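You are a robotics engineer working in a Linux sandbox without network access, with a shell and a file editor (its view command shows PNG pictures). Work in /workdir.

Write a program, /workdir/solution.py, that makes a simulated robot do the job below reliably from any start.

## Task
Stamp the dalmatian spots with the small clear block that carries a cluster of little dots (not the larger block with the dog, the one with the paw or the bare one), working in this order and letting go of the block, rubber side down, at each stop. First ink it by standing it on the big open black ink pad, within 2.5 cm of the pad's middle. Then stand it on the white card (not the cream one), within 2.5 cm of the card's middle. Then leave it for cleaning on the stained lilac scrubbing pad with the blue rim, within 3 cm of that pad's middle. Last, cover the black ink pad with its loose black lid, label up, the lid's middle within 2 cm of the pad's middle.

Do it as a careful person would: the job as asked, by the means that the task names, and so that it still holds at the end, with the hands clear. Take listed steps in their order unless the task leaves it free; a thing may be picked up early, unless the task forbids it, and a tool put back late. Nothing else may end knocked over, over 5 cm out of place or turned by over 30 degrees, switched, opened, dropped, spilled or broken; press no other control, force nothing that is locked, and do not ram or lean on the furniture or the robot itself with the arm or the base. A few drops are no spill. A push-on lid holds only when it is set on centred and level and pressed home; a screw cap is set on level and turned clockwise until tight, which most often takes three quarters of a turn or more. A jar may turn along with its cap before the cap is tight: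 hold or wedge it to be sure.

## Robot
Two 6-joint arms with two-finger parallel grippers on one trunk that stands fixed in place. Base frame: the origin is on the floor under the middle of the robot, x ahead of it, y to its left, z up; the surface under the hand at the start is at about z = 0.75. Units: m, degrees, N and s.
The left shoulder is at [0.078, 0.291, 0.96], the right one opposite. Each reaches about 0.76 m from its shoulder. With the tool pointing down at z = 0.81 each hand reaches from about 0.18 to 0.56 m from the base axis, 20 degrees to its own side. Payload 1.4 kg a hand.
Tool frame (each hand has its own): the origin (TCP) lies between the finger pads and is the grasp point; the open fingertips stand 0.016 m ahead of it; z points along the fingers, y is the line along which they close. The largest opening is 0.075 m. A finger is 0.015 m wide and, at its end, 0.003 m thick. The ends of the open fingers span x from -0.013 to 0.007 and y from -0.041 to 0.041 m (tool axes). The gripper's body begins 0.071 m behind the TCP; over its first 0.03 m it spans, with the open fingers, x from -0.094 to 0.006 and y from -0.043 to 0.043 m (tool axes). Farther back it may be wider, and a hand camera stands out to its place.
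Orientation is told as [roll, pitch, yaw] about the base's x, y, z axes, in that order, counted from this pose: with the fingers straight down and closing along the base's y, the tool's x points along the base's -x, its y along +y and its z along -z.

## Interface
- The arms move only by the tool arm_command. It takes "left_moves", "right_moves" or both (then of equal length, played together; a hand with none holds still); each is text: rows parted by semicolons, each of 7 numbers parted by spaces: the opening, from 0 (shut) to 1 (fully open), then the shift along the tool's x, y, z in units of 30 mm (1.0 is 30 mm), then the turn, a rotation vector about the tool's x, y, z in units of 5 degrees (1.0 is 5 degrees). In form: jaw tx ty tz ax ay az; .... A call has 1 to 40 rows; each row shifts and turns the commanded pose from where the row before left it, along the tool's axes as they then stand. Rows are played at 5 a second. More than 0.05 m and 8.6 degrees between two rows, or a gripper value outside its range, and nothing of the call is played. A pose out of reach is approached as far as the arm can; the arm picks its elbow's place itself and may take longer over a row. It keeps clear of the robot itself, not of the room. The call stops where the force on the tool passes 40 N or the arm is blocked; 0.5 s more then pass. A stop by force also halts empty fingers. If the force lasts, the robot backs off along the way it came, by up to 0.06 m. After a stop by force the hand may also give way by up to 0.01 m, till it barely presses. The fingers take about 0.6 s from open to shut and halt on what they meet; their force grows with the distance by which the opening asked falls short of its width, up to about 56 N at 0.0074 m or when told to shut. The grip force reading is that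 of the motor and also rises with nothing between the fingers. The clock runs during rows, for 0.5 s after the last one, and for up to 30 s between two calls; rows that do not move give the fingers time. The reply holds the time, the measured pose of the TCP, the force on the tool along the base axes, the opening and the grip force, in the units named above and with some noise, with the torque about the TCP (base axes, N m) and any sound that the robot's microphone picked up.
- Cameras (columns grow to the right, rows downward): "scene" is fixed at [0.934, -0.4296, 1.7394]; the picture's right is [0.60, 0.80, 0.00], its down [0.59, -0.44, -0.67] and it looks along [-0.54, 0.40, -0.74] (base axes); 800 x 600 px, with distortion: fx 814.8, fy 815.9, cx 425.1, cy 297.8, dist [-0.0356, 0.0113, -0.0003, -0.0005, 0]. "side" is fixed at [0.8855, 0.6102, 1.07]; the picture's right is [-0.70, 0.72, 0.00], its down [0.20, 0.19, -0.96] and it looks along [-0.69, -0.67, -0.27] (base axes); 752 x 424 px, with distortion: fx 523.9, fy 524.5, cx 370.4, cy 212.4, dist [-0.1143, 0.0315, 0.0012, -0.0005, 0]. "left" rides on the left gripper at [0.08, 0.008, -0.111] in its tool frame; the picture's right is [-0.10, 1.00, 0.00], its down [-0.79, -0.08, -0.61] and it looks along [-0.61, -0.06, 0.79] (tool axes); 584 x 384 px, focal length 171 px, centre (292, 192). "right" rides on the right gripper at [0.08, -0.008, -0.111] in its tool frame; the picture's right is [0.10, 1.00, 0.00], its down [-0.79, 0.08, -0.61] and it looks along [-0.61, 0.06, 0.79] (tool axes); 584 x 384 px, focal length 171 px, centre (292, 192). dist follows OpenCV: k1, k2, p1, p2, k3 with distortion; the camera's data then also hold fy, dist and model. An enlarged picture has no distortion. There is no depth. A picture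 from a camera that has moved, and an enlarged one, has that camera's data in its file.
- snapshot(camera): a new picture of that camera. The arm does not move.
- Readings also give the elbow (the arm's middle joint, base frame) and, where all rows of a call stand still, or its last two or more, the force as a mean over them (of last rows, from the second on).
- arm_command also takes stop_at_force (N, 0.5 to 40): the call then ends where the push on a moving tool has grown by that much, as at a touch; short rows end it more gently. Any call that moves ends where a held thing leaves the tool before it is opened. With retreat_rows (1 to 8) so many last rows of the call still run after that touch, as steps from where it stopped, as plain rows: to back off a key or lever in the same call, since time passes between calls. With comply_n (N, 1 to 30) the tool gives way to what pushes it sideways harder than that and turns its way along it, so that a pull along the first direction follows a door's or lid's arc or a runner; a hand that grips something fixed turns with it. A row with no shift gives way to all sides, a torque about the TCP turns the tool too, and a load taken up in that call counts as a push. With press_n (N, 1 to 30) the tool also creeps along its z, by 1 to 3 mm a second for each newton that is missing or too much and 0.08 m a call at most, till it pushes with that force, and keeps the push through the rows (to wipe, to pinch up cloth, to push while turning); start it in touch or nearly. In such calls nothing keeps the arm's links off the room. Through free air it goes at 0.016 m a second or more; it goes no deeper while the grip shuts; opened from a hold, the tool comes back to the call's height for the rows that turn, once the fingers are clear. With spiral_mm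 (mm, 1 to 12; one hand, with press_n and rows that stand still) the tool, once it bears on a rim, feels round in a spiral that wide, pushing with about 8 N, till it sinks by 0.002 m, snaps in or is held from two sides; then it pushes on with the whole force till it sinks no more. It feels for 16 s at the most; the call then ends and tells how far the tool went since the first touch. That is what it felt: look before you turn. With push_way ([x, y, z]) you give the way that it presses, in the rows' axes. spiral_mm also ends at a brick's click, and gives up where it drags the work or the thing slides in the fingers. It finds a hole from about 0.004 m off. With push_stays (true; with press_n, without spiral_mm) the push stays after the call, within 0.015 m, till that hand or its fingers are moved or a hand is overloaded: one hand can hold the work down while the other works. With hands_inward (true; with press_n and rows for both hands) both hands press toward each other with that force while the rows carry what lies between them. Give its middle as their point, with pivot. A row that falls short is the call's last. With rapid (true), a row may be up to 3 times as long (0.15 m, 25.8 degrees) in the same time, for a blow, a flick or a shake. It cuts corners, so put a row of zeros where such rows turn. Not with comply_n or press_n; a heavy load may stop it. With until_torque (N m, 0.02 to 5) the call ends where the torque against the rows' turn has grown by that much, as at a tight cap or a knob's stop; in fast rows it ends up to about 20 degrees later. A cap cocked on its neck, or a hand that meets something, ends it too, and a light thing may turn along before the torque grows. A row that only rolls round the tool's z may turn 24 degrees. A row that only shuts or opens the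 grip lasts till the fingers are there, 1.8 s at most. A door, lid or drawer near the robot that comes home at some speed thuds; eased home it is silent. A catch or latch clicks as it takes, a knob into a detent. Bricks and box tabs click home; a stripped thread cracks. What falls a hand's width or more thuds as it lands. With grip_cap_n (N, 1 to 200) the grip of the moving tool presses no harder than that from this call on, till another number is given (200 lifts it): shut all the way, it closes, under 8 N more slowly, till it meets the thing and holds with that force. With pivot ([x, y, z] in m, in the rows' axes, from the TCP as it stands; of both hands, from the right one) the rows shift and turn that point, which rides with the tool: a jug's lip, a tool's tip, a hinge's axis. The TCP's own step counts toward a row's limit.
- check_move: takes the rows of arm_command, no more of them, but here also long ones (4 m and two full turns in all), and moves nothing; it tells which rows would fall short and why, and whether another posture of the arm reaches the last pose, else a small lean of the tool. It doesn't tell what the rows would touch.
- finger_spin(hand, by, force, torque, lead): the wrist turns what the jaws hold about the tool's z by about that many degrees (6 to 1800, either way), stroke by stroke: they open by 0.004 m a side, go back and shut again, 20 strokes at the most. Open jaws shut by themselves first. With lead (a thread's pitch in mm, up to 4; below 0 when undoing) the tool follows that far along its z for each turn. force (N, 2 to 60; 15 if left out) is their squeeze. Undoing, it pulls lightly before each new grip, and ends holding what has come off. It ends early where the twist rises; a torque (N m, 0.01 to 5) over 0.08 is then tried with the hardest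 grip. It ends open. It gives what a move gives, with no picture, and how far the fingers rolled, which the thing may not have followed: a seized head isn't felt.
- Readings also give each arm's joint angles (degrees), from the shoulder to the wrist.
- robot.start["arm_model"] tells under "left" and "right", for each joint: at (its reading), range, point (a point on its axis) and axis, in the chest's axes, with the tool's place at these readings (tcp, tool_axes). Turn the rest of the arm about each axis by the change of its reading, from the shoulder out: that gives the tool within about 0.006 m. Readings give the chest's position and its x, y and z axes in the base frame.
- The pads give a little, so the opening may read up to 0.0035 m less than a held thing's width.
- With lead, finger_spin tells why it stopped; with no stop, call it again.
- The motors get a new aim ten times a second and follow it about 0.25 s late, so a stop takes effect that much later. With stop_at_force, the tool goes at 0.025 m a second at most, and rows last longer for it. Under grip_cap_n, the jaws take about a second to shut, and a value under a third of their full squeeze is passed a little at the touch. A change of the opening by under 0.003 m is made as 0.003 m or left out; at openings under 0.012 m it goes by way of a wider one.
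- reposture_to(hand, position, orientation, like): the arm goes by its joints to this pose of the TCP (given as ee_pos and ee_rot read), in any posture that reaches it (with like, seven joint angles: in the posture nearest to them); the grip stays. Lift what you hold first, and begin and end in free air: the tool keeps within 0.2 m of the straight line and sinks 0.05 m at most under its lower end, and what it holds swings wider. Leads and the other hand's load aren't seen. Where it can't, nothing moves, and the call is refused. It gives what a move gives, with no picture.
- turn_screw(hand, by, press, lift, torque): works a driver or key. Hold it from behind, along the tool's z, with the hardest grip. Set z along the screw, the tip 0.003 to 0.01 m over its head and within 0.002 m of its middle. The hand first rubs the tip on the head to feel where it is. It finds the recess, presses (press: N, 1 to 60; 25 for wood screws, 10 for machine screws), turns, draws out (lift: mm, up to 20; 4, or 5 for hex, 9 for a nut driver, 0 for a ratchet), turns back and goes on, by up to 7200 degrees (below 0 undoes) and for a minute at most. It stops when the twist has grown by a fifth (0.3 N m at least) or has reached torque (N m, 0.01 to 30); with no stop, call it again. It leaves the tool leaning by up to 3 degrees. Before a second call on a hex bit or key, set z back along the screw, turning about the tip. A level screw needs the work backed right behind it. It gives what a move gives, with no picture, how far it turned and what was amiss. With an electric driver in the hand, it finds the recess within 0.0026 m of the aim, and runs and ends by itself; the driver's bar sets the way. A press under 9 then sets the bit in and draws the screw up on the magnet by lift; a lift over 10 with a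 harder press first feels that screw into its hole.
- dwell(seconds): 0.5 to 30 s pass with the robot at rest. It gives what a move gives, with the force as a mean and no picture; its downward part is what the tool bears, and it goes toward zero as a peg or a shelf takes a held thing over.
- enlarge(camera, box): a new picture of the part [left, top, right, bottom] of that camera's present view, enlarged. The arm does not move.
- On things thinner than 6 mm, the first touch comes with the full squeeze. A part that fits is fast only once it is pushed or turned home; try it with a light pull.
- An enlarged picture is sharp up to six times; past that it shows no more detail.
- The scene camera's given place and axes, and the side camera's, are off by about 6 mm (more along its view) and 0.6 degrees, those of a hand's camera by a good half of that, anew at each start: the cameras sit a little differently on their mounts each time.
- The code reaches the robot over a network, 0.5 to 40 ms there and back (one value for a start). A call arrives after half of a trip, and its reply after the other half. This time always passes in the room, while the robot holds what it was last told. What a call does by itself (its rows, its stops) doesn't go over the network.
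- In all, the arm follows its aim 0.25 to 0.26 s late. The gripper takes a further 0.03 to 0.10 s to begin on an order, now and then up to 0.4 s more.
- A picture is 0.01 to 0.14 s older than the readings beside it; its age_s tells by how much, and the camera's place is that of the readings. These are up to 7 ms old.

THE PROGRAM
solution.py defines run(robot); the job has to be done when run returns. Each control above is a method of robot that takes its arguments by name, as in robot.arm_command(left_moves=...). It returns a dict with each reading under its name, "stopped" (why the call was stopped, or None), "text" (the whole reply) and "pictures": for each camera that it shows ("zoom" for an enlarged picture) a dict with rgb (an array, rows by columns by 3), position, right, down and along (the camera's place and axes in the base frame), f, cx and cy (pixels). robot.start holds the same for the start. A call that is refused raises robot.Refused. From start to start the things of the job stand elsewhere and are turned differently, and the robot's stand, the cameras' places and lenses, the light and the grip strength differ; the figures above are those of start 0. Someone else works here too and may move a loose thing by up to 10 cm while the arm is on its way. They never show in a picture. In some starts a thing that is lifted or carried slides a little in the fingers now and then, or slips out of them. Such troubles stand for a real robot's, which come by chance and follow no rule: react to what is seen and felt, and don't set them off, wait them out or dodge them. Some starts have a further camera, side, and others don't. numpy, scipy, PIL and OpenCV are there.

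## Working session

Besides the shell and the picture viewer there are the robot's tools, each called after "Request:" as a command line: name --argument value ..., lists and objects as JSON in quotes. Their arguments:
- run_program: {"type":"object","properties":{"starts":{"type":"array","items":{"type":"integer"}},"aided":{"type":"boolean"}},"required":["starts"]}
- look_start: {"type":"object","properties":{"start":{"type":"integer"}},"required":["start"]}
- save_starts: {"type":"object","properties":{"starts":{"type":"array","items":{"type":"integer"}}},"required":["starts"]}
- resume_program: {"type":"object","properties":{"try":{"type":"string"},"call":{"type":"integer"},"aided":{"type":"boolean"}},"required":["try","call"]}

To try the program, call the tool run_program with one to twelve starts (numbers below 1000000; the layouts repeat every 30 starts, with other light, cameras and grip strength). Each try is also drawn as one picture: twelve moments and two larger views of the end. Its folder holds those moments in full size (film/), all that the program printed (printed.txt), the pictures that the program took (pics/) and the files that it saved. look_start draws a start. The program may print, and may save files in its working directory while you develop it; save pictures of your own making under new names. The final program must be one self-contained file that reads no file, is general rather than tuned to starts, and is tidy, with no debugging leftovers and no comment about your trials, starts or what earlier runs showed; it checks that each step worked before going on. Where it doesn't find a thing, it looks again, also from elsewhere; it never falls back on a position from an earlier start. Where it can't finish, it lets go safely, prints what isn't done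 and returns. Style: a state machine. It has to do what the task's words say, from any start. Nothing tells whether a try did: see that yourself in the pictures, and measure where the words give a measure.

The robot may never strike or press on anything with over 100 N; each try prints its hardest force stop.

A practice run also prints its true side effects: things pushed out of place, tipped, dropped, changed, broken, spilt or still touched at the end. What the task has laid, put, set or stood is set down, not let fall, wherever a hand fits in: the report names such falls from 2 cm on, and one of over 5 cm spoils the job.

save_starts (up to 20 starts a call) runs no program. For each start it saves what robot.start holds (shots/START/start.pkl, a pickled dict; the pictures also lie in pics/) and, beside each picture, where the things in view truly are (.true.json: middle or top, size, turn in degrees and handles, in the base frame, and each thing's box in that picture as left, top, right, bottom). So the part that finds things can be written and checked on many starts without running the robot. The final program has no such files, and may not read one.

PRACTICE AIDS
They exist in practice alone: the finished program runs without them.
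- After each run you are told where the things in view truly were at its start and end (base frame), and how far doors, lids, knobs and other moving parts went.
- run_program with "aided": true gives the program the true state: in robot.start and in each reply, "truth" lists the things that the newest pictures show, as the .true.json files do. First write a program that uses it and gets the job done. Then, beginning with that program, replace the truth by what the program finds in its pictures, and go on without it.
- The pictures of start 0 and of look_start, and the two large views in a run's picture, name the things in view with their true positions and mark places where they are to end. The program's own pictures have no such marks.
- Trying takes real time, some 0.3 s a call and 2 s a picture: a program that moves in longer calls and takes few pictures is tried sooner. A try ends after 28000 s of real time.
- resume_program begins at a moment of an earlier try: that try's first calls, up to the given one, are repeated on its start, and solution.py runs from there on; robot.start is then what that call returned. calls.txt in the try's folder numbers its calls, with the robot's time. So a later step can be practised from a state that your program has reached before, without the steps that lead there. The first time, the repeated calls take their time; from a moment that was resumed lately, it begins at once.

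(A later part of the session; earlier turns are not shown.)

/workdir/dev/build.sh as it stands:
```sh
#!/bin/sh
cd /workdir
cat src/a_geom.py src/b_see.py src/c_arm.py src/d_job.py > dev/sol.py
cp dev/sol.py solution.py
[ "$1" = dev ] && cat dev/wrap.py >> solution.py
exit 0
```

```bash
cd /workdir && sh dev/build.sh && cmp solution.py dev/final_v1.py && echo same; wc -l solution.py; cat dev/stops.py; ls; ls -d */019* 2>/dev/null | head -20
```

```text
same
1679 solution.py
import sys,glob,os,re
from PIL import Image,ImageDraw
runs=sorted(glob.glob(f'runs/{sys.argv[1]}_start*'),key=lambda r:int(r.split('start')[1]))
W,H=262,172
cells=[]
for r in runs:
    calls=[l.split()[3][0] for l in open(r+'/calls.txt')]
    pics=[p for p in sorted(glob.glob(r+'/pics/*.png')) if not os.path.basename(p).startswith('000')]
    idx=[i for i,c in enumerate(calls) if c in 'se'];at=dict(zip(idx,pics))
    s=''.join(calls)
    ks=[m.start()+1+4 for m in re.finditer('(?=[se]aaaase)',s)][:3]
    cells.append((r.split('start')[1],[at[k+1] for k in ks]))
rows=(len(cells)+1)//2
im=Image.new('RGB',(6*W+10,rows*H))
for i,(n,ps) in enumerate(cells):
    for j,p in enumerate(ps):
        x,y=(i%2)*(3*W+10)+j*W,(i//2)*H
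        im.paste(Image.open(p).resize((W,H),Image.LANCZOS),(x,y));ImageDraw.Draw(im).text((x+3,y+2),n+' '+os.path.basename(p)[:3],fill='yellow')
im.save('view/stops.png')
dev
pics
runs
shots
solution.py
src
src_v1
start0
view
runs/019_start128
runs/019_start129
runs/019_start130
runs/019_start131
runs/019_start132
runs/019_start133
runs/019_start134
runs/019_start135
runs/019_start136
runs/019_start137
runs/019_start138
runs/019_start139
```

```bash
cd /workdir && python - <<'E'
import glob,re
for r in sorted(glob.glob('runs/019_start*')):
    L=[l.rstrip() for l in open(r+'/calls.txt')]
    s=''.join(l.split()[3][0] for l in L)
    ks=[m.start()+1+4 for m in re.finditer('(?=[se]aaaase)',s)]
    print(r,len(L),[L[k-1].split()[0] for k in ks])
E
sed -n 1,60p runs/019_start128/calls.txt | cut -c1-170
```

```text
runs/019_start128 159 ['49', '83', '109']
runs/019_start129 146 ['44', '78', '102']
runs/019_start130 170 ['53', '77', '127']
runs/019_start131 192 ['43', '126', '151']
runs/019_start132 169 ['53', '79', '107']
runs/019_start133 151 ['43', '69', '98']
runs/019_start134 160 ['62', '88', '114']
runs/019_start135 159 ['45', '86', '114']
runs/019_start136 148 ['45', '71', '98']
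runs/019_start137 207 ['49', '132', '163']
runs/019_start138 144 ['49', '75', '102']
runs/019_start139 168 ['60', '85', '114']
1 0.1 s snapshot
2 3.8 s snapshot
3 5.4 s arm_command
4 5.4 s enlarge
5 7.8 s arm_command
6 7.8 s enlarge
7 9.3 s arm_command
8 9.3 s enlarge
9 11.5 s arm_command
10 11.5 s enlarge
11 11.5 s snapshot
12 11.7 s snapshot
13 11.8 s snapshot
14 12.0 s snapshot
15 12.5 s snapshot
16 12.8 s snapshot
17 13.0 s snapshot
18 13.1 s snapshot
19 13.2 s snapshot
20 13.3 s enlarge
21 17.2 s enlarge
22 20.2 s enlarge
23 23.2 s enlarge
24 25.1 s enlarge
25 30.4 s arm_command
26 30.4 s snapshot
27 30.6 s enlarge
28 32.9 s arm_command
29 32.9 s snapshot
30 33.1 s enlarge
31 34.6 s arm_command
32 35.9 s arm_command
33 37.0 s arm_command
34 38.2 s arm_command
35 39.3 s arm_command
36 40.4 s arm_command
37 41.5 s arm_command
38 43.8 s arm_command
39 45.6 s arm_command
40 46.7 s arm_command
41 48.8 s arm_command
42 48.8 s snapshot
43 50.0 s arm_command
44 51.2 s arm_command
45 51.2 s snapshot
46 53.0 s arm_command
47 54.1 s arm_command
48 55.9 s arm_command
49 57.6 s arm_command
50 57.6 s snapshot
51 57.8 s enlarge
52 58.7 s snapshot
53 60.4 s arm_command
54 63.1 s arm_command
55 67.8 s arm_command
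56 67.8 s snapshot
57 67.9 s enlarge
58 70.3 s arm_command
59 70.3 s snapshot
60 70.4 s enlarge
```

```bash
cd /workdir && cat > solution.py <<'E'
def run(robot):
    robot.dwell(seconds=0.5)
E
```

```text
(no output)
```

Request:
resume_program --try "019_start128" --call 49

```text
start 128: the program ran to its end; ended at 59 s after 1 calls; force stops 0; side effects: none; picture: runs/022_start128/film.png
truly, at the start (base frame, m): small acrylic block middle [0.515, -0.013, 0.762], turned -162.0 degrees; black ink pad middle [0.504, -0.112, 0.757], turned -107.0 degrees; white card scrap middle [0.583, 0.11, 0.75], its own corners [[0.541, 0.165, 0.75], [0.541, 0.057, 0.75], [0.625, 0.056, 0.75], [0.625, 0.164, 0.75]], 100% lying open; stamp scrubbing pad middle [0.303, 0.177, 0.757], turned -88.0 degrees; black ink pad lid middle [0.316, -0.129, 0.755], turned -90.0 degrees; dog stamp middle [0.672, -0.002, 0.769], turned -90.0 degrees; large acrylic block middle [0.673, -0.003, 0.758], turned 90.0 degrees
truly, at the end (base frame, m): small acrylic block middle [0.503, -0.112, 0.777], turned -137.0 degrees; black ink pad middle [0.503, -0.112, 0.757], turned -107.0 degrees; white card scrap middle [0.583, 0.11, 0.75], its own corners [[0.541, 0.165, 0.75], [0.541, 0.057, 0.75], [0.625, 0.056, 0.75], [0.625, 0.164, 0.75]], 100% lying open; stamp scrubbing pad middle [0.303, 0.177, 0.757], turned -88.0 degrees; black ink pad lid middle [0.316, -0.129, 0.755], turned -90.0 degrees; dog stamp middle [0.672, -0.002, 0.769], turned -90.0 degrees; large acrylic block middle [0.673, -0.003, 0.758], turned 90.0 degrees; bowl stamp middle [0.644, -0.315, 0.756], turned -90.0 degrees; bone stamp middle [0.69, -0.273, 0.756], turned -90.0 degrees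; stamp case lid middle [0.669, -0.315, 0.766], turned to -0.0 degrees (shut 0.0, open 178.0); stamp case middle [0.667, -0.315, 0.754], turned -90.0 degrees; heart stamp middle [0.688, -0.355, 0.756], turned -90.0 degrees; long acrylic block middle [0.836, -0.11, 0.758], turned -96.0 degrees; paw stamp middle [0.833, -0.025, 0.769], turned -90.0 degrees; square acrylic block middle [0.832, -0.025, 0.758], turned 90.0 degrees; stamping platform lid middle [0.545, 0.54, 0.764], turned to -0.3 degrees (shut 0.0, open 180.0)
truly, parts that move: stamping platform lid turns from 0 (shut) to 180 (open) degrees: -0.3 at the start, -0.3 to -0.3 on the way, -0.3 at the end; mister pump head slides from 0 (shut) to 5 (open) mm: -0 at the start, -0 to -0 on the way, -0 at the end; heat tool switch slides from 0 (shut) to 14 (open) mm: 0 at the start, 0 to 0 on the way, 0 at the end; stamp case lid turns from 0 (shut) to 178 (open) degrees: -0 at the start, -0 to -0 on the way, -0 at the end
```

Request:
resume_program --try "019_start129" --call 44

```text
start 129: the program ran to its end; ended at 53 s after 1 calls; force stops 0; side effects: none; picture: runs/023_start129/film.png
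truly, at the start (base frame, m): small acrylic block middle [0.585, -0.032, 0.762], turned 175.0 degrees; black ink pad middle [0.472, -0.057, 0.757], turned 18.0 degrees; white card scrap middle [0.583, 0.11, 0.75], its own corners [[0.541, 0.165, 0.75], [0.541, 0.057, 0.75], [0.625, 0.056, 0.75], [0.625, 0.164, 0.75]], 100% lying open; stamp scrubbing pad middle [0.362, 0.214, 0.757], turned -132.0 degrees; black ink pad lid middle [0.32, -0.337, 0.755], turned -90.0 degrees; bowl stamp middle [0.644, -0.315, 0.756], turned -90.0 degrees; dog stamp middle [0.672, -0.002, 0.769], turned -90.0 degrees; large acrylic block middle [0.673, -0.003, 0.758], turned 90.0 degrees; stamp case lid middle [0.669, -0.315, 0.766], turned to -0.0 degrees (shut 0.0, open 178.0); bone stamp middle [0.69, -0.273, 0.756], turned -90.0 degrees; stamp case middle [0.667, -0.315, 0.754], turned -90.0 degrees; heart stamp middle [0.688, -0.355, 0.756], turned -90.0 degrees; mister pump head middle [0.65, -0.475, 0.861], slid to -0.0 (shut 0.0, open 0.005); stamping platform lid middle [0.545, 0.54, 0.764], turned to -0.3 degrees (shut 0.0, open 180.0)
truly, at the end (base frame, m): small acrylic block middle [0.468, -0.061, 0.777], turned -132.0 degrees; black ink pad middle [0.471, -0.058, 0.757], turned 17.0 degrees; white card scrap middle [0.583, 0.11, 0.75], its own corners [[0.541, 0.165, 0.75], [0.541, 0.057, 0.75], [0.625, 0.056, 0.75], [0.625, 0.164, 0.75]], 100% lying open; stamp scrubbing pad middle [0.362, 0.214, 0.757], turned -132.0 degrees; black ink pad lid middle [0.32, -0.337, 0.755], turned -90.0 degrees; dog stamp middle [0.672, -0.002, 0.769], turned -90.0 degrees; large acrylic block middle [0.673, -0.003, 0.758], turned 90.0 degrees; bone stamp middle [0.69, -0.273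, 0.756], turned -90.0 degrees; bowl stamp middle [0.644, -0.315, 0.756], turned -90.0 degrees; stamp case lid middle [0.669, -0.315, 0.766], turned to -0.0 degrees (shut 0.0, open 178.0); stamp case middle [0.667, -0.315, 0.754], turned -90.0 degrees; stamping platform lid middle [0.545, 0.54, 0.764], turned to -0.3 degrees (shut 0.0, open 180.0); heart stamp middle [0.688, -0.355, 0.756], turned -90.0 degrees; paw stamp middle [0.833, -0.025, 0.769], turned -90.0 degrees; square acrylic block middle [0.832, -0.025, 0.758], turned 90.0 degrees; stamping platform middle [0.549, 0.54, 0.759], turned -90.0 degrees
truly, parts that move: stamp case lid turns from 0 (shut) to 178 (open) degrees: -0 at the start, -0 to -0 on the way, -0 at the end; mister pump head slides from 0 (shut) to 5 (open) mm: -0 at the start, -0 to -0 on the way, -0 at the end; stamping platform lid turns from 0 (shut) to 180 (open) degrees: -0.3 at the start, -0.3 to -0.3 on the way, -0.3 at the end; heat tool switch slides from 0 (shut) to 14 (open) mm: 0 at the start, 0 to 0 on the way, 0 at the end
```

Request:
resume_program --try "019_start130" --call 53

```text
start 130: the program ran to its end; ended at 63 s after 1 calls; force stops 0; side effects: none; picture: runs/024_start130/film.png
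truly, at the start (base frame, m): small acrylic block middle [0.478, 0.048, 0.762], turned -113.0 degrees; black ink pad middle [0.366, -0.047, 0.757], turned 177.0 degrees; white card scrap middle [0.533, 0.16, 0.75], its own corners [[0.491, 0.215, 0.75], [0.491, 0.107, 0.75], [0.575, 0.106, 0.75], [0.575, 0.214, 0.75]], 100% lying open; stamp scrubbing pad middle [0.212, 0.315, 0.757], turned 26.0 degrees; black ink pad lid middle [0.323, -0.147, 0.755], turned -90.0 degrees; dog stamp middle [0.622, 0.048, 0.769], turned -90.0 degrees; large acrylic block middle [0.623, 0.047, 0.758], turned 90.0 degrees
truly, at the end (base frame, m): small acrylic block middle [0.364, -0.047, 0.777], turned -146.0 degrees; black ink pad middle [0.366, -0.047, 0.757], turned 177.0 degrees; white card scrap middle [0.533, 0.16, 0.75], its own corners [[0.491, 0.215, 0.75], [0.491, 0.107, 0.75], [0.575, 0.106, 0.75], [0.575, 0.214, 0.75]], 100% lying open; stamp scrubbing pad middle [0.212, 0.315, 0.757], turned 26.0 degrees; black ink pad lid middle [0.323, -0.147, 0.755], turned -90.0 degrees; dog stamp middle [0.622, 0.048, 0.769], turned -90.0 degrees; large acrylic block middle [0.623, 0.047, 0.758], turned 90.0 degrees; mister pump head middle [0.6, -0.425, 0.861], slid to -0.0 (shut 0.0, open 0.005); bone stamp middle [0.64, -0.223, 0.756], turned -90.0 degrees; stamp case lid middle [0.619, -0.265, 0.766], turned to -0.0 degrees (shut 0.0, open 178.0); heat tool switch middle [0.533, -0.551, 0.806], slid to 0.0 (shut 0.0, open 0.014); stamp case middle [0.617, -0.265, 0.754], turned -90.0 degrees; stamp cleaner mister middle [0.6, -0.425, 0.799], turned -90.0 degrees; heat tool middle [0.522, -0.55, 0.775], turned -90.0 degrees; sponge middle [0.48, -0.645, 0.766]; paw stamp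 middle [0.783, 0.025, 0.769], turned -90.0 degrees
truly, parts that move: stamping platform lid turns from 0 (shut) to 180 (open) degrees: -0.3 at the start, -0.3 to -0.3 on the way, -0.3 at the end; mister pump head slides from 0 (shut) to 5 (open) mm: -0 at the start, -0 to -0 on the way, -0 at the end; heat tool switch slides from 0 (shut) to 14 (open) mm: 0 at the start, 0 to 0 on the way, 0 at the end; stamp case lid turns from 0 (shut) to 178 (open) degrees: -0 at the start, -0 to -0 on the way, -0 at the end
```

Request:
resume_program --try "019_start131" --call 43

```text
start 131: the program ran to its end; ended at 46 s after 1 calls; force stops 0; side effects: none; picture: runs/025_start131/film.png
truly, at the start (base frame, m): small acrylic block middle [0.543, -0.006, 0.762], turned 157.0 degrees; black ink pad middle [0.52, -0.11, 0.757], turned -48.0 degrees; white card scrap middle [0.583, 0.16, 0.75], its own corners [[0.541, 0.215, 0.75], [0.541, 0.107, 0.75], [0.625, 0.106, 0.75], [0.625, 0.214, 0.75]], 100% lying open; stamp scrubbing pad middle [0.42, 0.276, 0.757], turned 11.0 degrees; black ink pad lid middle [0.352, -0.272, 0.755], turned -90.0 degrees; dog stamp middle [0.672, 0.048, 0.769], turned -90.0 degrees; large acrylic block middle [0.673, 0.047, 0.758], turned 90.0 degrees; bowl stamp middle [0.644, -0.265, 0.756], turned -90.0 degrees; stamp case lid middle [0.669, -0.265, 0.766], turned to -0.0 degrees (shut 0.0, open 178.0); stamp case middle [0.667, -0.265, 0.754], turned -90.0 degrees; bone stamp middle [0.69, -0.223, 0.756], turned -90.0 degrees
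truly, at the end (base frame, m): small acrylic block middle [0.52, -0.112, 0.777], turned 140.0 degrees; black ink pad middle [0.52, -0.11, 0.757], turned -48.0 degrees; white card scrap middle [0.583, 0.16, 0.75], its own corners [[0.541, 0.215, 0.75], [0.541, 0.107, 0.75], [0.625, 0.106, 0.75], [0.625, 0.214, 0.75]], 100% lying open; stamp scrubbing pad middle [0.42, 0.276, 0.757], turned 11.0 degrees; black ink pad lid middle [0.352, -0.272, 0.755], turned -90.0 degrees; bowl stamp middle [0.644, -0.265, 0.756], turned -90.0 degrees; bone stamp middle [0.69, -0.223, 0.756], turned -90.0 degrees; stamp case lid middle [0.669, -0.265, 0.766], turned to -0.0 degrees (shut 0.0, open 178.0); stamp case middle [0.667, -0.265, 0.754], turned -90.0 degrees; dog stamp middle [0.672, 0.048, 0.769], turned -90.0 degrees; large acrylic block middle [0.673, 0.047, 0.758], turned 90.0 degrees; heart stamp middle [0.688, -0.305, 0.756], turned -90.0 degrees; long acrylic block middle [0.836, -0.06, 0.758], turned -96.0 degrees; mister pump head middle [0.65, -0.425, 0.861], slid to -0.0 (shut 0.0, open 0.005); stamp cleaner mister middle [0.65, -0.425, 0.799], turned -90.0 degrees; paw stamp middle [0.833, 0.025, 0.769], turned -90.0 degrees
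truly, parts that move: stamp case lid turns from 0 (shut) to 178 (open) degrees: -0 at the start, -0 to -0 on the way, -0 at the end; stamping platform lid turns from 0 (shut) to 180 (open) degrees: -0.3 at the start, -0.3 to -0.3 on the way, -0.3 at the end; mister pump head slides from 0 (shut) to 5 (open) mm: -0 at the start, -0 to -0 on the way, -0 at the end; heat tool switch slides from 0 (shut) to 14 (open) mm: 0 at the start, 0 to 0 on the way, 0 at the end
```

Request:
resume_program --try "019_start132" --call 53

```text
start 132: the program ran to its end; ended at 66 s after 1 calls; force stops 0; side effects: none; picture: runs/026_start132/film.png
truly, at the start (base frame, m): small acrylic block middle [0.571, 0.115, 0.762], turned 136.0 degrees; black ink pad middle [0.518, 0.06, 0.757], turned -49.0 degrees; white card scrap middle [0.546, 0.208, 0.75], its own corners [[0.478, 0.216, 0.75], [0.554, 0.14, 0.75], [0.614, 0.199, 0.75], [0.538, 0.276, 0.75]], 100% lying open; stamp scrubbing pad middle [0.288, 0.079, 0.757], turned 66.0 degrees; black ink pad lid middle [0.546, -0.291, 0.755], turned -45.0 degrees; stamping platform lid middle [0.215, 0.484, 0.764], turned to -0.3 degrees (shut 0.0, open 180.0); woof word stamp middle [0.233, 0.495, 0.76], turned 135.0 degrees; stamping platform middle [0.218, 0.487, 0.759], turned -45.0 degrees; dog stamp middle [0.688, 0.191, 0.769], turned -45.0 degrees; large acrylic block middle [0.69, 0.191, 0.758], turned 135.0 degrees; kraft card offcut middle [0.4, 0.555, 0.75], its own corners [[0.375, 0.587, 0.75], [0.384, 0.518, 0.75], [0.424, 0.523, 0.75], [0.415, 0.592, 0.75]], 100% lying open; brown ink pad lid middle [0.679, 0.413, 0.768], turned -12.0 degrees; red ink pad lid middle [0.552,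 0.545, 0.768], turned -28.0 degrees; brown ink pad middle [0.679, 0.413, 0.76], turned -12.0 degrees; red ink pad middle [0.552, 0.545, 0.76], turned -28.0 degrees
truly, at the end (base frame, m): small acrylic block middle [0.518, 0.059, 0.777], turned 153.0 degrees; black ink pad middle [0.519, 0.06, 0.757], turned -49.0 degrees; white card scrap middle [0.546, 0.208, 0.75], its own corners [[0.478, 0.216, 0.75], [0.554, 0.14, 0.75], [0.614, 0.199, 0.75], [0.538, 0.276, 0.75]], 100% lying open; stamp scrubbing pad middle [0.288, 0.079, 0.757], turned 66.0 degrees; black ink pad lid middle [0.546, -0.291, 0.755], turned -45.0 degrees; dog stamp middle [0.688, 0.191, 0.769], turned -45.0 degrees; large acrylic block middle [0.69, 0.191, 0.758], turned 135.0 degrees; brown ink pad lid middle [0.679, 0.413, 0.768], turned -12.0 degrees; brown ink pad middle [0.679, 0.413, 0.76], turned -12.0 degrees; bone stamp middle [0.893, 0.012, 0.756], turned -45.0 degrees; bowl stamp middle [0.89, -0.05, 0.756], turned -45.0 degrees; stamp case lid middle [0.908, -0.033, 0.766], turned to -0.0 degrees (shut 0.0, open 178.0); stamp case middle [0.906, -0.034, 0.754], turned -45.0 degrees
truly, parts that move: stamping platform lid turns from 0 (shut) to 180 (open) degrees: -0.3 at the start, -0.3 to -0.3 on the way, -0.3 at the end; stamp case lid turns from 0 (shut) to 178 (open) degrees: -0 at the start, -0 to -0 on the way, -0 at the end
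```

Request:
resume_program --try "019_start133" --call 43

```text
start 133: the program ran to its end; ended at 50 s after 1 calls; force stops 0; side effects: none; picture: runs/027_start133/film.png
truly, at the start (base frame, m): small acrylic block middle [0.551, -0.052, 0.762], turned 15.0 degrees; black ink pad middle [0.468, -0.05, 0.757], turned -93.0 degrees; white card scrap middle [0.583, 0.11, 0.75], its own corners [[0.541, 0.165, 0.75], [0.541, 0.057, 0.75], [0.625, 0.056, 0.75], [0.625, 0.164, 0.75]], 100% lying open; stamp scrubbing pad middle [0.347, 0.29, 0.757], turned -165.0 degrees; black ink pad lid middle [0.227, -0.274, 0.755], turned -90.0 degrees; bowl stamp middle [0.644, -0.315, 0.756], turned -90.0 degrees; stamp case lid middle [0.669, -0.315, 0.766], turned to -0.0 degrees (shut 0.0, open 178.0); stamp case middle [0.667, -0.315, 0.754], turned -90.0 degrees; bone stamp middle [0.69, -0.273, 0.756], turned -90.0 degrees; dog stamp middle [0.672, -0.002, 0.769], turned -90.0 degrees; large acrylic block middle [0.673, -0.003, 0.758], turned 90.0 degrees; heart stamp middle [0.688, -0.355, 0.756], turned -90.0 degrees; mister pump head middle [0.65, -0.475, 0.861], slid to -0.0 (shut 0.0, open 0.005); stamp cleaner mister middle [0.65, -0.475, 0.799], turned -90.0 degrees; stamping platform lid middle [0.545, 0.54, 0.764], turned to -0.3 degrees (shut 0.0, open 180.0); stamping platform middle [0.549, 0.54, 0.759], turned -90.0 degrees
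truly, at the end (base frame, m): small acrylic block middle [0.467, -0.05, 0.777], turned 51.0 degrees; black ink pad middle [0.467, -0.05, 0.757], turned -93.0 degrees; white card scrap middle [0.583, 0.11, 0.75], its own corners [[0.541, 0.165, 0.75], [0.541, 0.057, 0.75], [0.625, 0.056, 0.75], [0.625, 0.164, 0.75]], 100% lying open; stamp scrubbing pad middle [0.347, 0.29, 0.757], turned -165.0 degrees; black ink pad lid middle [0.227, -0.274, 0.755], turned -90.0 degrees; dog stamp middle [0.672, -0.002, 0.769], turned -90.0 degrees; large acrylic block middle [0.673, -0.003, 0.758], turned 90.0 degrees; bone stamp middle [0.69, -0.273, 0.756], turned -90.0 degrees; bowl stamp middle [0.644, -0.315, 0.756], turned -90.0 degrees; stamp case lid middle [0.669, -0.315, 0.766], turned to -0.0 degrees (shut 0.0, open 178.0); stamp case middle [0.667, -0.315, 0.754], turned -90.0 degrees; stamping platform lid middle [0.545, 0.54, 0.764], turned to -0.3 degrees (shut 0.0, open 180.0); paw stamp middle [0.833, -0.025, 0.769], turned -90.0 degrees; square acrylic block middle [0.832, -0.025, 0.758], turned 90.0 degrees; stamping platform middle [0.549, 0.54, 0.759], turned -90.0 degrees; long acrylic block middle [0.836, -0.11, 0.758], turned -96.0 degrees
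truly, parts that move: stamp case lid turns from 0 (shut) to 178 (open) degrees: -0 at the start, -0 to -0 on the way, -0 at the end; mister pump head slides from 0 (shut) to 5 (open) mm: -0 at the start, -0 to -0 on the way, -0 at the end; stamping platform lid turns from 0 (shut) to 180 (open) degrees: -0.3 at the start, -0.3 to -0.3 on the way, -0.3 at the end; heat tool switch slides from 0 (shut) to 14 (open) mm: 0 at the start, 0 to 0 on the way, 0 at the end
```

Request:
resume_program --try "019_start134" --call 62

```text
start 134: the program ran to its end; ended at 81 s after 1 calls; force stops 0; side effects: none; picture: runs/028_start134/film.png
truly, at the start (base frame, m): small acrylic block middle [0.527, -0.028, 0.762], turned 50.0 degrees; black ink pad middle [0.4, -0.091, 0.757], turned -40.0 degrees; white card scrap middle [0.533, 0.06, 0.75], its own corners [[0.491, 0.115, 0.75], [0.491, 0.007, 0.75], [0.575, 0.006, 0.75], [0.575, 0.114, 0.75]], 100% lying open; stamp scrubbing pad middle [0.367, 0.219, 0.757], turned -166.0 degrees; black ink pad lid middle [0.322, -0.33, 0.755], turned -90.0 degrees; dog stamp middle [0.622, -0.052, 0.769], turned -90.0 degrees; large acrylic block middle [0.623, -0.053, 0.758], turned 90.0 degrees; bowl stamp middle [0.594, -0.365, 0.756], turned -90.0 degrees; stamp case lid middle [0.619, -0.365, 0.766], turned to -0.0 degrees (shut 0.0, open 178.0); bone stamp middle [0.64, -0.323, 0.756], turned -90.0 degrees; stamp case middle [0.617, -0.365, 0.754], turned -90.0 degrees; heart stamp middle [0.638, -0.405, 0.756], turned -90.0 degrees; mister pump head middle [0.6, -0.525, 0.861], slid to -0.0 (shut 0.0, open 0.005)
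truly, at the end (base frame, m): small acrylic block middle [0.404, -0.088, 0.777], turned 34.0 degrees; black ink pad middle [0.402, -0.09, 0.757], turned -40.0 degrees; white card scrap middle [0.533, 0.06, 0.75], its own corners [[0.491, 0.115, 0.75], [0.491, 0.007, 0.75], [0.575, 0.006, 0.75], [0.575, 0.114, 0.75]], 100% lying open; stamp scrubbing pad middle [0.367, 0.219, 0.757], turned -166.0 degrees; black ink pad lid middle [0.322, -0.33, 0.755], turned -90.0 degrees; dog stamp middle [0.622, -0.052, 0.769], turned -90.0 degrees; large acrylic block middle [0.623, -0.053, 0.758], turned 90.0 degrees; stamping platform lid middle [0.495, 0.49, 0.764], turned to -0.3 degrees (shut 0.0, open 180.0); stamping platform middle [0.499, 0.49, 0.759], turned -90.0 degrees; woof word stamp middle [0.515, 0.485, 0.76], turned 90.0 degrees; bone stamp middle [0.64, -0.323, 0.756], turned -90.0 degrees; bowl stamp middle [0.594, -0.365, 0.756], turned -90.0 degrees; stamp case lid middle [0.619, -0.365, 0.766], turned to -0.0 degrees (shut 0.0, open 178.0); stamp case middle [0.617, -0.365, 0.754], turned -90.0 degrees; paw stamp middle [0.783, -0.075, 0.769], turned -90.0 degrees; square acrylic block middle [0.782, -0.075, 0.758], turned 90.0 degrees
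truly, parts that move: stamp case lid turns from 0 (shut) to 178 (open) degrees: -0 at the start, -0 to -0 on the way, -0 at the end; mister pump head slides from 0 (shut) to 5 (open) mm: -0 at the start, -0 to -0 on the way, -0 at the end; stamping platform lid turns from 0 (shut) to 180 (open) degrees: -0.3 at the start, -0.3 to -0.3 on the way, -0.3 at the end; heat tool switch slides from 0 (shut) to 14 (open) mm: 0 at the start, 0 to 0 on the way, 0 at the end
```

Request:
resume_program --try "019_start135" --call 45

```text
start 135: the program ran to its end; ended at 54 s after 1 calls; force stops 0; side effects: none; picture: runs/029_start135/film.png
truly, at the start (base frame, m): small acrylic block middle [0.609, -0.075, 0.762], turned -65.0 degrees; black ink pad middle [0.488, -0.18, 0.757], turned 105.0 degrees; white card scrap middle [0.633, 0.11, 0.75], its own corners [[0.591, 0.165, 0.75], [0.591, 0.057, 0.75], [0.675, 0.056, 0.75], [0.675, 0.164, 0.75]], 100% lying open; stamp scrubbing pad middle [0.372, 0.202, 0.757], turned 169.0 degrees; black ink pad lid middle [0.334, -0.222, 0.755], turned -90.0 degrees; bowl stamp middle [0.694, -0.315, 0.756], turned -90.0 degrees; stamp case lid middle [0.719, -0.315, 0.766], turned to -0.0 degrees (shut 0.0, open 178.0); stamp case middle [0.717, -0.315, 0.754], turned -90.0 degrees; bone stamp middle [0.74, -0.273, 0.756], turned -90.0 degrees; mister pump head middle [0.7, -0.475, 0.861], slid to -0.0 (shut 0.0, open 0.005); heart stamp middle [0.738, -0.355, 0.756], turned -90.0 degrees; stamp cleaner mister middle [0.7, -0.475, 0.799], turned -90.0 degrees; dog stamp middle [0.722, -0.002, 0.769], turned -90.0 degrees; large acrylic block middle [0.723, -0.003, 0.758], turned 90.0 degrees
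truly, at the end (base frame, m): small acrylic block middle [0.488, -0.181, 0.777], turned -53.0 degrees; black ink pad middle [0.489, -0.18, 0.757], turned 105.0 degrees; white card scrap middle [0.633, 0.11, 0.75], its own corners [[0.591, 0.165, 0.75], [0.591, 0.057, 0.75], [0.675, 0.056, 0.75], [0.675, 0.164, 0.75]], 100% lying open; stamp scrubbing pad middle [0.372, 0.202, 0.757], turned 169.0 degrees; black ink pad lid middle [0.334, -0.222, 0.755], turned -90.0 degrees; bowl stamp middle [0.694, -0.315, 0.756], turned -90.0 degrees; stamp case lid middle [0.719, -0.315, 0.766], turned to -0.0 degrees (shut 0.0, open 178.0); stamp case middle [0.717, -0.315, 0.754], turned -90.0 degrees; bone stamp middle [0.74, -0.273, 0.756], turned -90.0 degrees; dog stamp middle [0.722, -0.002, 0.769], turned -90.0 degrees; large acrylic block middle [0.723, -0.003, 0.758], turned 90.0 degrees; heart stamp middle [0.738, -0.355, 0.756], turned -90.0 degrees; mister pump head middle [0.7, -0.475, 0.861], slid to -0.0 (shut 0.0, open 0.005); stamp cleaner mister middle [0.7, -0.475, 0.799], turned -90.0 degrees; stamping platform lid middle [0.595, 0.54, 0.764], turned to -0.3 degrees (shut 0.0, open 180.0); stamping platform middle [0.599, 0.54, 0.759], turned -90.0 degrees
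truly, parts that move: stamp case lid turns from 0 (shut) to 178 (open) degrees: -0 at the start, -0 to -0 on the way, -0 at the end; mister pump head slides from 0 (shut) to 5 (open) mm: -0 at the start, -0 to -0 on the way, -0 at the end; stamping platform lid turns from 0 (shut) to 180 (open) degrees: -0.3 at the start, -0.3 to -0.3 on the way, -0.3 at the end
```

Request:
resume_program --try "019_start136" --call 45

```text
start 136: the program ran to its end; ended at 50 s after 1 calls; force stops 0; side effects: none; picture: runs/030_start136/film.png
truly, at the start (base frame, m): small acrylic block middle [0.543, -0.123, 0.762], turned -162.0 degrees; black ink pad middle [0.459, -0.001, 0.757], turned -53.0 degrees; white card scrap middle [0.633, 0.06, 0.75], its own corners [[0.591, 0.115, 0.75], [0.591, 0.007, 0.75], [0.675, 0.006, 0.75], [0.675, 0.114, 0.75]], 100% lying open; stamp scrubbing pad middle [0.377, 0.248, 0.757], turned 60.0 degrees; black ink pad lid middle [0.466, -0.285, 0.755], turned -90.0 degrees; dog stamp middle [0.722, -0.052, 0.769], turned -90.0 degrees; large acrylic block middle [0.723, -0.053, 0.758], turned 90.0 degrees
truly, at the end (base frame, m): small acrylic block middle [0.458, -0.001, 0.777], turned -143.0 degrees; black ink pad middle [0.459, -0.002, 0.757], turned -53.0 degrees; white card scrap middle [0.633, 0.06, 0.75], its own corners [[0.591, 0.115, 0.75], [0.591, 0.007, 0.75], [0.675, 0.006, 0.75], [0.675, 0.114, 0.75]], 100% lying open; stamp scrubbing pad middle [0.377, 0.248, 0.757], turned 60.0 degrees; black ink pad lid middle [0.466, -0.285, 0.755], turned -90.0 degrees; dog stamp middle [0.722, -0.052, 0.769], turned -90.0 degrees; large acrylic block middle [0.723, -0.053, 0.758], turned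 90.0 degrees; stamping platform lid middle [0.595, 0.49, 0.764], turned to -0.3 degrees (shut 0.0, open 180.0); stamping platform middle [0.599, 0.49, 0.759], turned -90.0 degrees; woof word stamp middle [0.615, 0.485, 0.76], turned 90.0 degrees; bone stamp middle [0.74, -0.323, 0.756], turned -90.0 degrees; brown ink pad lid middle [0.872, 0.112, 0.768], turned -57.0 degrees; paw stamp middle [0.883, -0.075, 0.769], turned -90.0 degrees; brown ink pad middle [0.872, 0.112, 0.76], turned -57.0 degrees; square acrylic block middle [0.882, -0.075, 0.758], turned 90.0 degrees; bowl stamp middle [0.694, -0.365, 0.756], turned -90.0 degrees
truly, parts that move: stamping platform lid turns from 0 (shut) to 180 (open) degrees: -0.3 at the start, -0.3 to -0.3 on the way, -0.3 at the end; mister pump head slides from 0 (shut) to 5 (open) mm: -0 at the start, -0 to -0 on the way, -0 at the end; stamp case lid turns from 0 (shut) to 178 (open) degrees: -0 at the start, -0 to -0 on the way, -0 at the end
```

Request:
resume_program --try "019_start137" --call 49

```text
start 137: the program ran to its end; ended at 62 s after 1 calls; force stops 0; side effects: none; picture: runs/031_start137/film.png
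truly, at the start (base frame, m): small acrylic block middle [0.584, -0.038, 0.762], turned -1.0 degrees; black ink pad middle [0.477, 0.001, 0.757], turned -41.0 degrees; white card scrap middle [0.583, 0.06, 0.75], its own corners [[0.541, 0.115, 0.75], [0.541, 0.007, 0.75], [0.625, 0.006, 0.75], [0.625, 0.114, 0.75]], 100% lying open; stamp scrubbing pad middle [0.359, 0.272, 0.757], turned -86.0 degrees; black ink pad lid middle [0.368, -0.178, 0.755], turned -90.0 degrees; stamping platform lid middle [0.545, 0.49, 0.764], turned to -0.3 degrees (shut 0.0, open 180.0); stamping platform middle [0.549, 0.49, 0.759], turned -90.0 degrees; woof word stamp middle [0.565, 0.485, 0.76], turned 90.0 degrees; dog stamp middle [0.672, -0.052, 0.769], turned -90.0 degrees; large acrylic block middle [0.673, -0.053, 0.758], turned 90.0 degrees
truly, at the end (base frame, m): small acrylic block middle [0.478, -0.004, 0.777], turned 49.0 degrees; black ink pad middle [0.484, -0.004, 0.757], turned -40.0 degrees; white card scrap middle [0.583, 0.06, 0.75], its own corners [[0.541, 0.115, 0.75], [0.541, 0.007, 0.75], [0.625, 0.006, 0.75], [0.625, 0.114, 0.75]], 100% lying open; stamp scrubbing pad middle [0.359, 0.272, 0.757], turned -86.0 degrees; black ink pad lid middle [0.368, -0.178, 0.755], turned -90.0 degrees; dog stamp middle [0.672, -0.052, 0.769], turned -90.0 degrees; large acrylic block middle [0.673, -0.053, 0.758], turned 90.0 degrees; stamping platform lid middle [0.545, 0.49, 0.764], turned to -0.3 degrees (shut 0.0, open 180.0); stamping platform middle [0.549, 0.49, 0.759], turned -90.0 degrees; woof word stamp middle [0.565, 0.485, 0.76], turned 90.0 degrees; paw stamp middle [0.833, -0.075, 0.769], turned -90.0 degrees; square acrylic block middle [0.832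, -0.075, 0.758], turned 90.0 degrees; brown ink pad lid middle [0.822, 0.112, 0.768], turned -57.0 degrees; brown ink pad middle [0.822, 0.112, 0.76], turned -57.0 degrees; gold ink pad lid middle [0.856, 0.022, 0.768], turned -111.0 degrees; bone stamp middle [0.69, -0.323, 0.756], turned -90.0 degrees
truly, parts that move: stamping platform lid turns from 0 (shut) to 180 (open) degrees: -0.3 at the start, -0.3 to -0.3 on the way, -0.3 at the end; mister pump head slides from 0 (shut) to 5 (open) mm: -0 at the start, -0 to -0 on the way, -0 at the end; stamp case lid turns from 0 (shut) to 178 (open) degrees: -0 at the start, -0 to -0 on the way, -0 at the end; heat tool switch slides from 0 (shut) to 14 (open) mm: 0 at the start, 0 to 0 on the way, 0 at the end
```

Request:
resume_program --try "019_start138" --call 49

```text
start 138: the program ran to its end; ended at 58 s after 1 calls; force stops 0; side effects: none; picture: runs/032_start138/film.png
truly, at the start (base frame, m): small acrylic block middle [0.53, 0.012, 0.762], turned 9.0 degrees; black ink pad middle [0.466, -0.139, 0.757], turned 157.0 degrees; white card scrap middle [0.583, 0.11, 0.75], its own corners [[0.541, 0.165, 0.75], [0.541, 0.057, 0.75], [0.625, 0.056, 0.75], [0.625, 0.164, 0.75]], 100% lying open; stamp scrubbing pad middle [0.279, 0.197, 0.757], turned 69.0 degrees; black ink pad lid middle [0.257, -0.109, 0.755], turned -90.0 degrees; dog stamp middle [0.672, -0.002, 0.769], turned -90.0 degrees; large acrylic block middle [0.673, -0.003, 0.758], turned 90.0 degrees
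truly, at the end (base frame, m): small acrylic block middle [0.467, -0.138, 0.777], turned 38.0 degrees; black ink pad middle [0.471, -0.137, 0.757], turned 157.0 degrees; white card scrap middle [0.583, 0.11, 0.75], its own corners [[0.541, 0.165, 0.75], [0.541, 0.057, 0.75], [0.625, 0.056, 0.75], [0.625, 0.164, 0.75]], 100% lying open; stamp scrubbing pad middle [0.279, 0.197, 0.757], turned 69.0 degrees; black ink pad lid middle [0.257, -0.109, 0.755], turned -90.0 degrees; dog stamp middle [0.672, -0.002, 0.769], turned -90.0 degrees; bowl stamp middle [0.644, -0.315, 0.756], turned -90.0 degrees; large acrylic block middle [0.673, -0.003, 0.758], turned 90.0 degrees; bone stamp middle [0.69, -0.273, 0.756], turned -90.0 degrees; stamp case lid middle [0.669, -0.315, 0.766], turned to -0.0 degrees (shut 0.0, open 178.0); stamp case middle [0.667, -0.315, 0.754], turned -90.0 degrees; heart stamp middle [0.688, -0.355, 0.756], turned -90.0 degrees; stamping platform lid middle [0.545, 0.54, 0.764], turned to -0.3 degrees (shut 0.0, open 180.0); mister pump head middle [0.65, -0.475, 0.861], slid to -0.0 (shut 0.0, open 0.005); stamping platform middle [0.549, 0.54, 0.759], turned -90.0 degrees; long acrylic block middle [0.836, -0.11, 0.758], turned -96.0 degrees
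truly, parts that move: stamping platform lid turns from 0 (shut) to 180 (open) degrees: -0.3 at the start, -0.3 to -0.3 on the way, -0.3 at the end; mister pump head slides from 0 (shut) to 5 (open) mm: -0 at the start, -0 to -0 on the way, -0 at the end; heat tool switch slides from 0 (shut) to 14 (open) mm: 0 at the start, 0 to 0 on the way, 0 at the end; stamp case lid turns from 0 (shut) to 178 (open) degrees: -0 at the start, -0 to -0 on the way, -0 at the end
```

Request:
resume_program --try "019_start139" --call 60

```text
start 139: the program ran to its end; ended at 83 s after 1 calls; force stops 0; side effects: none; picture: runs/033_start139/film.png
truly, at the start (base frame, m): small acrylic block middle [0.524, -0.017, 0.762], turned -129.0 degrees; black ink pad middle [0.405, -0.008, 0.757], turned -94.0 degrees; white card scrap middle [0.533, 0.11, 0.75], its own corners [[0.491, 0.165, 0.75], [0.491, 0.057, 0.75], [0.575, 0.056, 0.75], [0.575, 0.164, 0.75]], 100% lying open; stamp scrubbing pad middle [0.376, 0.272, 0.757], turned 31.0 degrees; black ink pad lid middle [0.245, -0.242, 0.755], turned -90.0 degrees; stamp case lid middle [0.619, -0.315, 0.766], turned to -0.0 degrees (shut 0.0, open 178.0); bone stamp middle [0.64, -0.273, 0.756], turned -90.0 degrees; stamp case middle [0.617, -0.315, 0.754], turned -90.0 degrees; dog stamp middle [0.622, -0.002, 0.769], turned -90.0 degrees; large acrylic block middle [0.623, -0.003, 0.758], turned 90.0 degrees; mister pump head middle [0.6, -0.475, 0.861], slid to -0.0 (shut 0.0, open 0.005); stamp cleaner mister middle [0.6, -0.475, 0.799], turned -90.0 degrees
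truly, at the end (base frame, m): small acrylic block middle [0.405, -0.005, 0.777], turned -132.0 degrees; black ink pad middle [0.405, -0.008, 0.757], turned -94.0 degrees; white card scrap middle [0.533, 0.11, 0.75], its own corners [[0.491, 0.165, 0.75], [0.491, 0.057, 0.75], [0.575, 0.056, 0.75], [0.575, 0.164, 0.75]], 100% lying open; stamp scrubbing pad middle [0.376, 0.272, 0.757], turned 31.0 degrees; black ink pad lid middle [0.245, -0.242, 0.755], turned -90.0 degrees; dog stamp middle [0.622, -0.002, 0.769], turned -90.0 degrees; large acrylic block middle [0.623, -0.003, 0.758], turned 90.0 degrees; stamping platform lid middle [0.495, 0.54, 0.764], turned to -0.3 degrees (shut 0.0, open 180.0); stamping platform middle [0.499, 0.54, 0.759], turned -90.0 degrees; woof word stamp middle [0.515, 0.535, 0.76], turned 90.0 degrees; bone stamp middle [0.64, -0.273, 0.756], turned -90.0 degrees; stamp case lid middle [0.619, -0.315, 0.766], turned to -0.0 degrees (shut 0.0, open 178.0); stamp case middle [0.617, -0.315, 0.754], turned -90.0 degrees; paw stamp middle [0.783, -0.025, 0.769], turned -90.0 degrees; square acrylic block middle [0.782, -0.025, 0.758], turned 90.0 degrees; long acrylic block middle [0.786, -0.11, 0.758], turned -96.0 degrees
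truly, parts that move: stamp case lid turns from 0 (shut) to 178 (open) degrees: -0 at the start, -0 to -0 on the way, -0 at the end; mister pump head slides from 0 (shut) to 5 (open) mm: -0 at the start, -0 to -0 on the way, -0 at the end; stamping platform lid turns from 0 (shut) to 180 (open) degrees: -0.3 at the start, -0.3 to -0.3 on the way, -0.3 at the end; heat tool switch slides from 0 (shut) to 14 (open) mm: 0 at the start, 0 to 0 on the way, 0 at the end
```

Request:
resume_program --try "019_start139" --call 85

```text
start 139: the program ran to its end; ended at 119 s after 1 calls; force stops 0; side effects: none; picture: runs/034_start139/film.png
truly, at the start (base frame, m): small acrylic block middle [0.524, -0.017, 0.762], turned -129.0 degrees; black ink pad middle [0.405, -0.008, 0.757], turned -94.0 degrees; white card scrap middle [0.533, 0.11, 0.75], its own corners [[0.491, 0.165, 0.75], [0.491, 0.057, 0.75], [0.575, 0.056, 0.75], [0.575, 0.164, 0.75]], 100% lying open; stamp scrubbing pad middle [0.376, 0.272, 0.757], turned 31.0 degrees; black ink pad lid middle [0.245, -0.242, 0.755], turned -90.0 degrees; stamp case lid middle [0.619, -0.315, 0.766], turned to -0.0 degrees (shut 0.0, open 178.0); bone stamp middle [0.64, -0.273, 0.756], turned -90.0 degrees; stamp case middle [0.617, -0.315, 0.754], turned -90.0 degrees; dog stamp middle [0.622, -0.002, 0.769], turned -90.0 degrees; large acrylic block middle [0.623, -0.003, 0.758], turned 90.0 degrees; mister pump head middle [0.6, -0.475, 0.861], slid to -0.0 (shut 0.0, open 0.005); stamp cleaner mister middle [0.6, -0.475, 0.799], turned -90.0 degrees
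truly, at the end (base frame, m): small acrylic block middle [0.532, 0.111, 0.762], turned -113.0 degrees; black ink pad middle [0.405, -0.008, 0.757], turned -94.0 degrees; white card scrap middle [0.533, 0.111, 0.75], its own corners [[0.491, 0.165, 0.75], [0.491, 0.057, 0.75], [0.575, 0.056, 0.75], [0.575, 0.164, 0.75]], 100% lying open; stamp scrubbing pad middle [0.376, 0.272, 0.757], turned 31.0 degrees; black ink pad lid middle [0.245, -0.242, 0.755], turned -90.0 degrees; dog stamp middle [0.622, -0.002, 0.769], turned -90.0 degrees; large acrylic block middle [0.623, -0.003, 0.758], turned 90.0 degrees; brown ink pad lid middle [0.772, 0.162, 0.768], turned -57.0 degrees; brown ink pad middle [0.772, 0.162, 0.76], turned -57.0 degrees; gold ink pad lid middle [0.806, 0.072, 0.768], turned -111.0 degrees; gold ink pad middle [0.806, 0.072, 0.76], turned -111.0 degrees; paw stamp middle [0.783, -0.025, 0.769], turned -90.0 degrees; square acrylic block middle [0.782, -0.025, 0.758], turned 90.0 degrees; blue ink pad lid middle [0.8, 0.268, 0.768], turned -101.0 degrees; blue ink pad middle [0.8, 0.268, 0.76], turned -101.0 degrees; mister pump head middle [0.6, -0.475, 0.861], slid to -0.0 (shut 0.0, open 0.005)
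truly, parts that move: stamp case lid turns from 0 (shut) to 178 (open) degrees: -0 at the start, -0 to -0 on the way, -0 at the end; mister pump head slides from 0 (shut) to 5 (open) mm: -0 at the start, -0 to -0 on the way, -0 at the end; stamping platform lid turns from 0 (shut) to 180 (open) degrees: -0.3 at the start, -0.3 to -0.3 on the way, -0.3 at the end; heat tool switch slides from 0 (shut) to 14 (open) mm: 0 at the start, 0 to 0 on the way, 0 at the end
```

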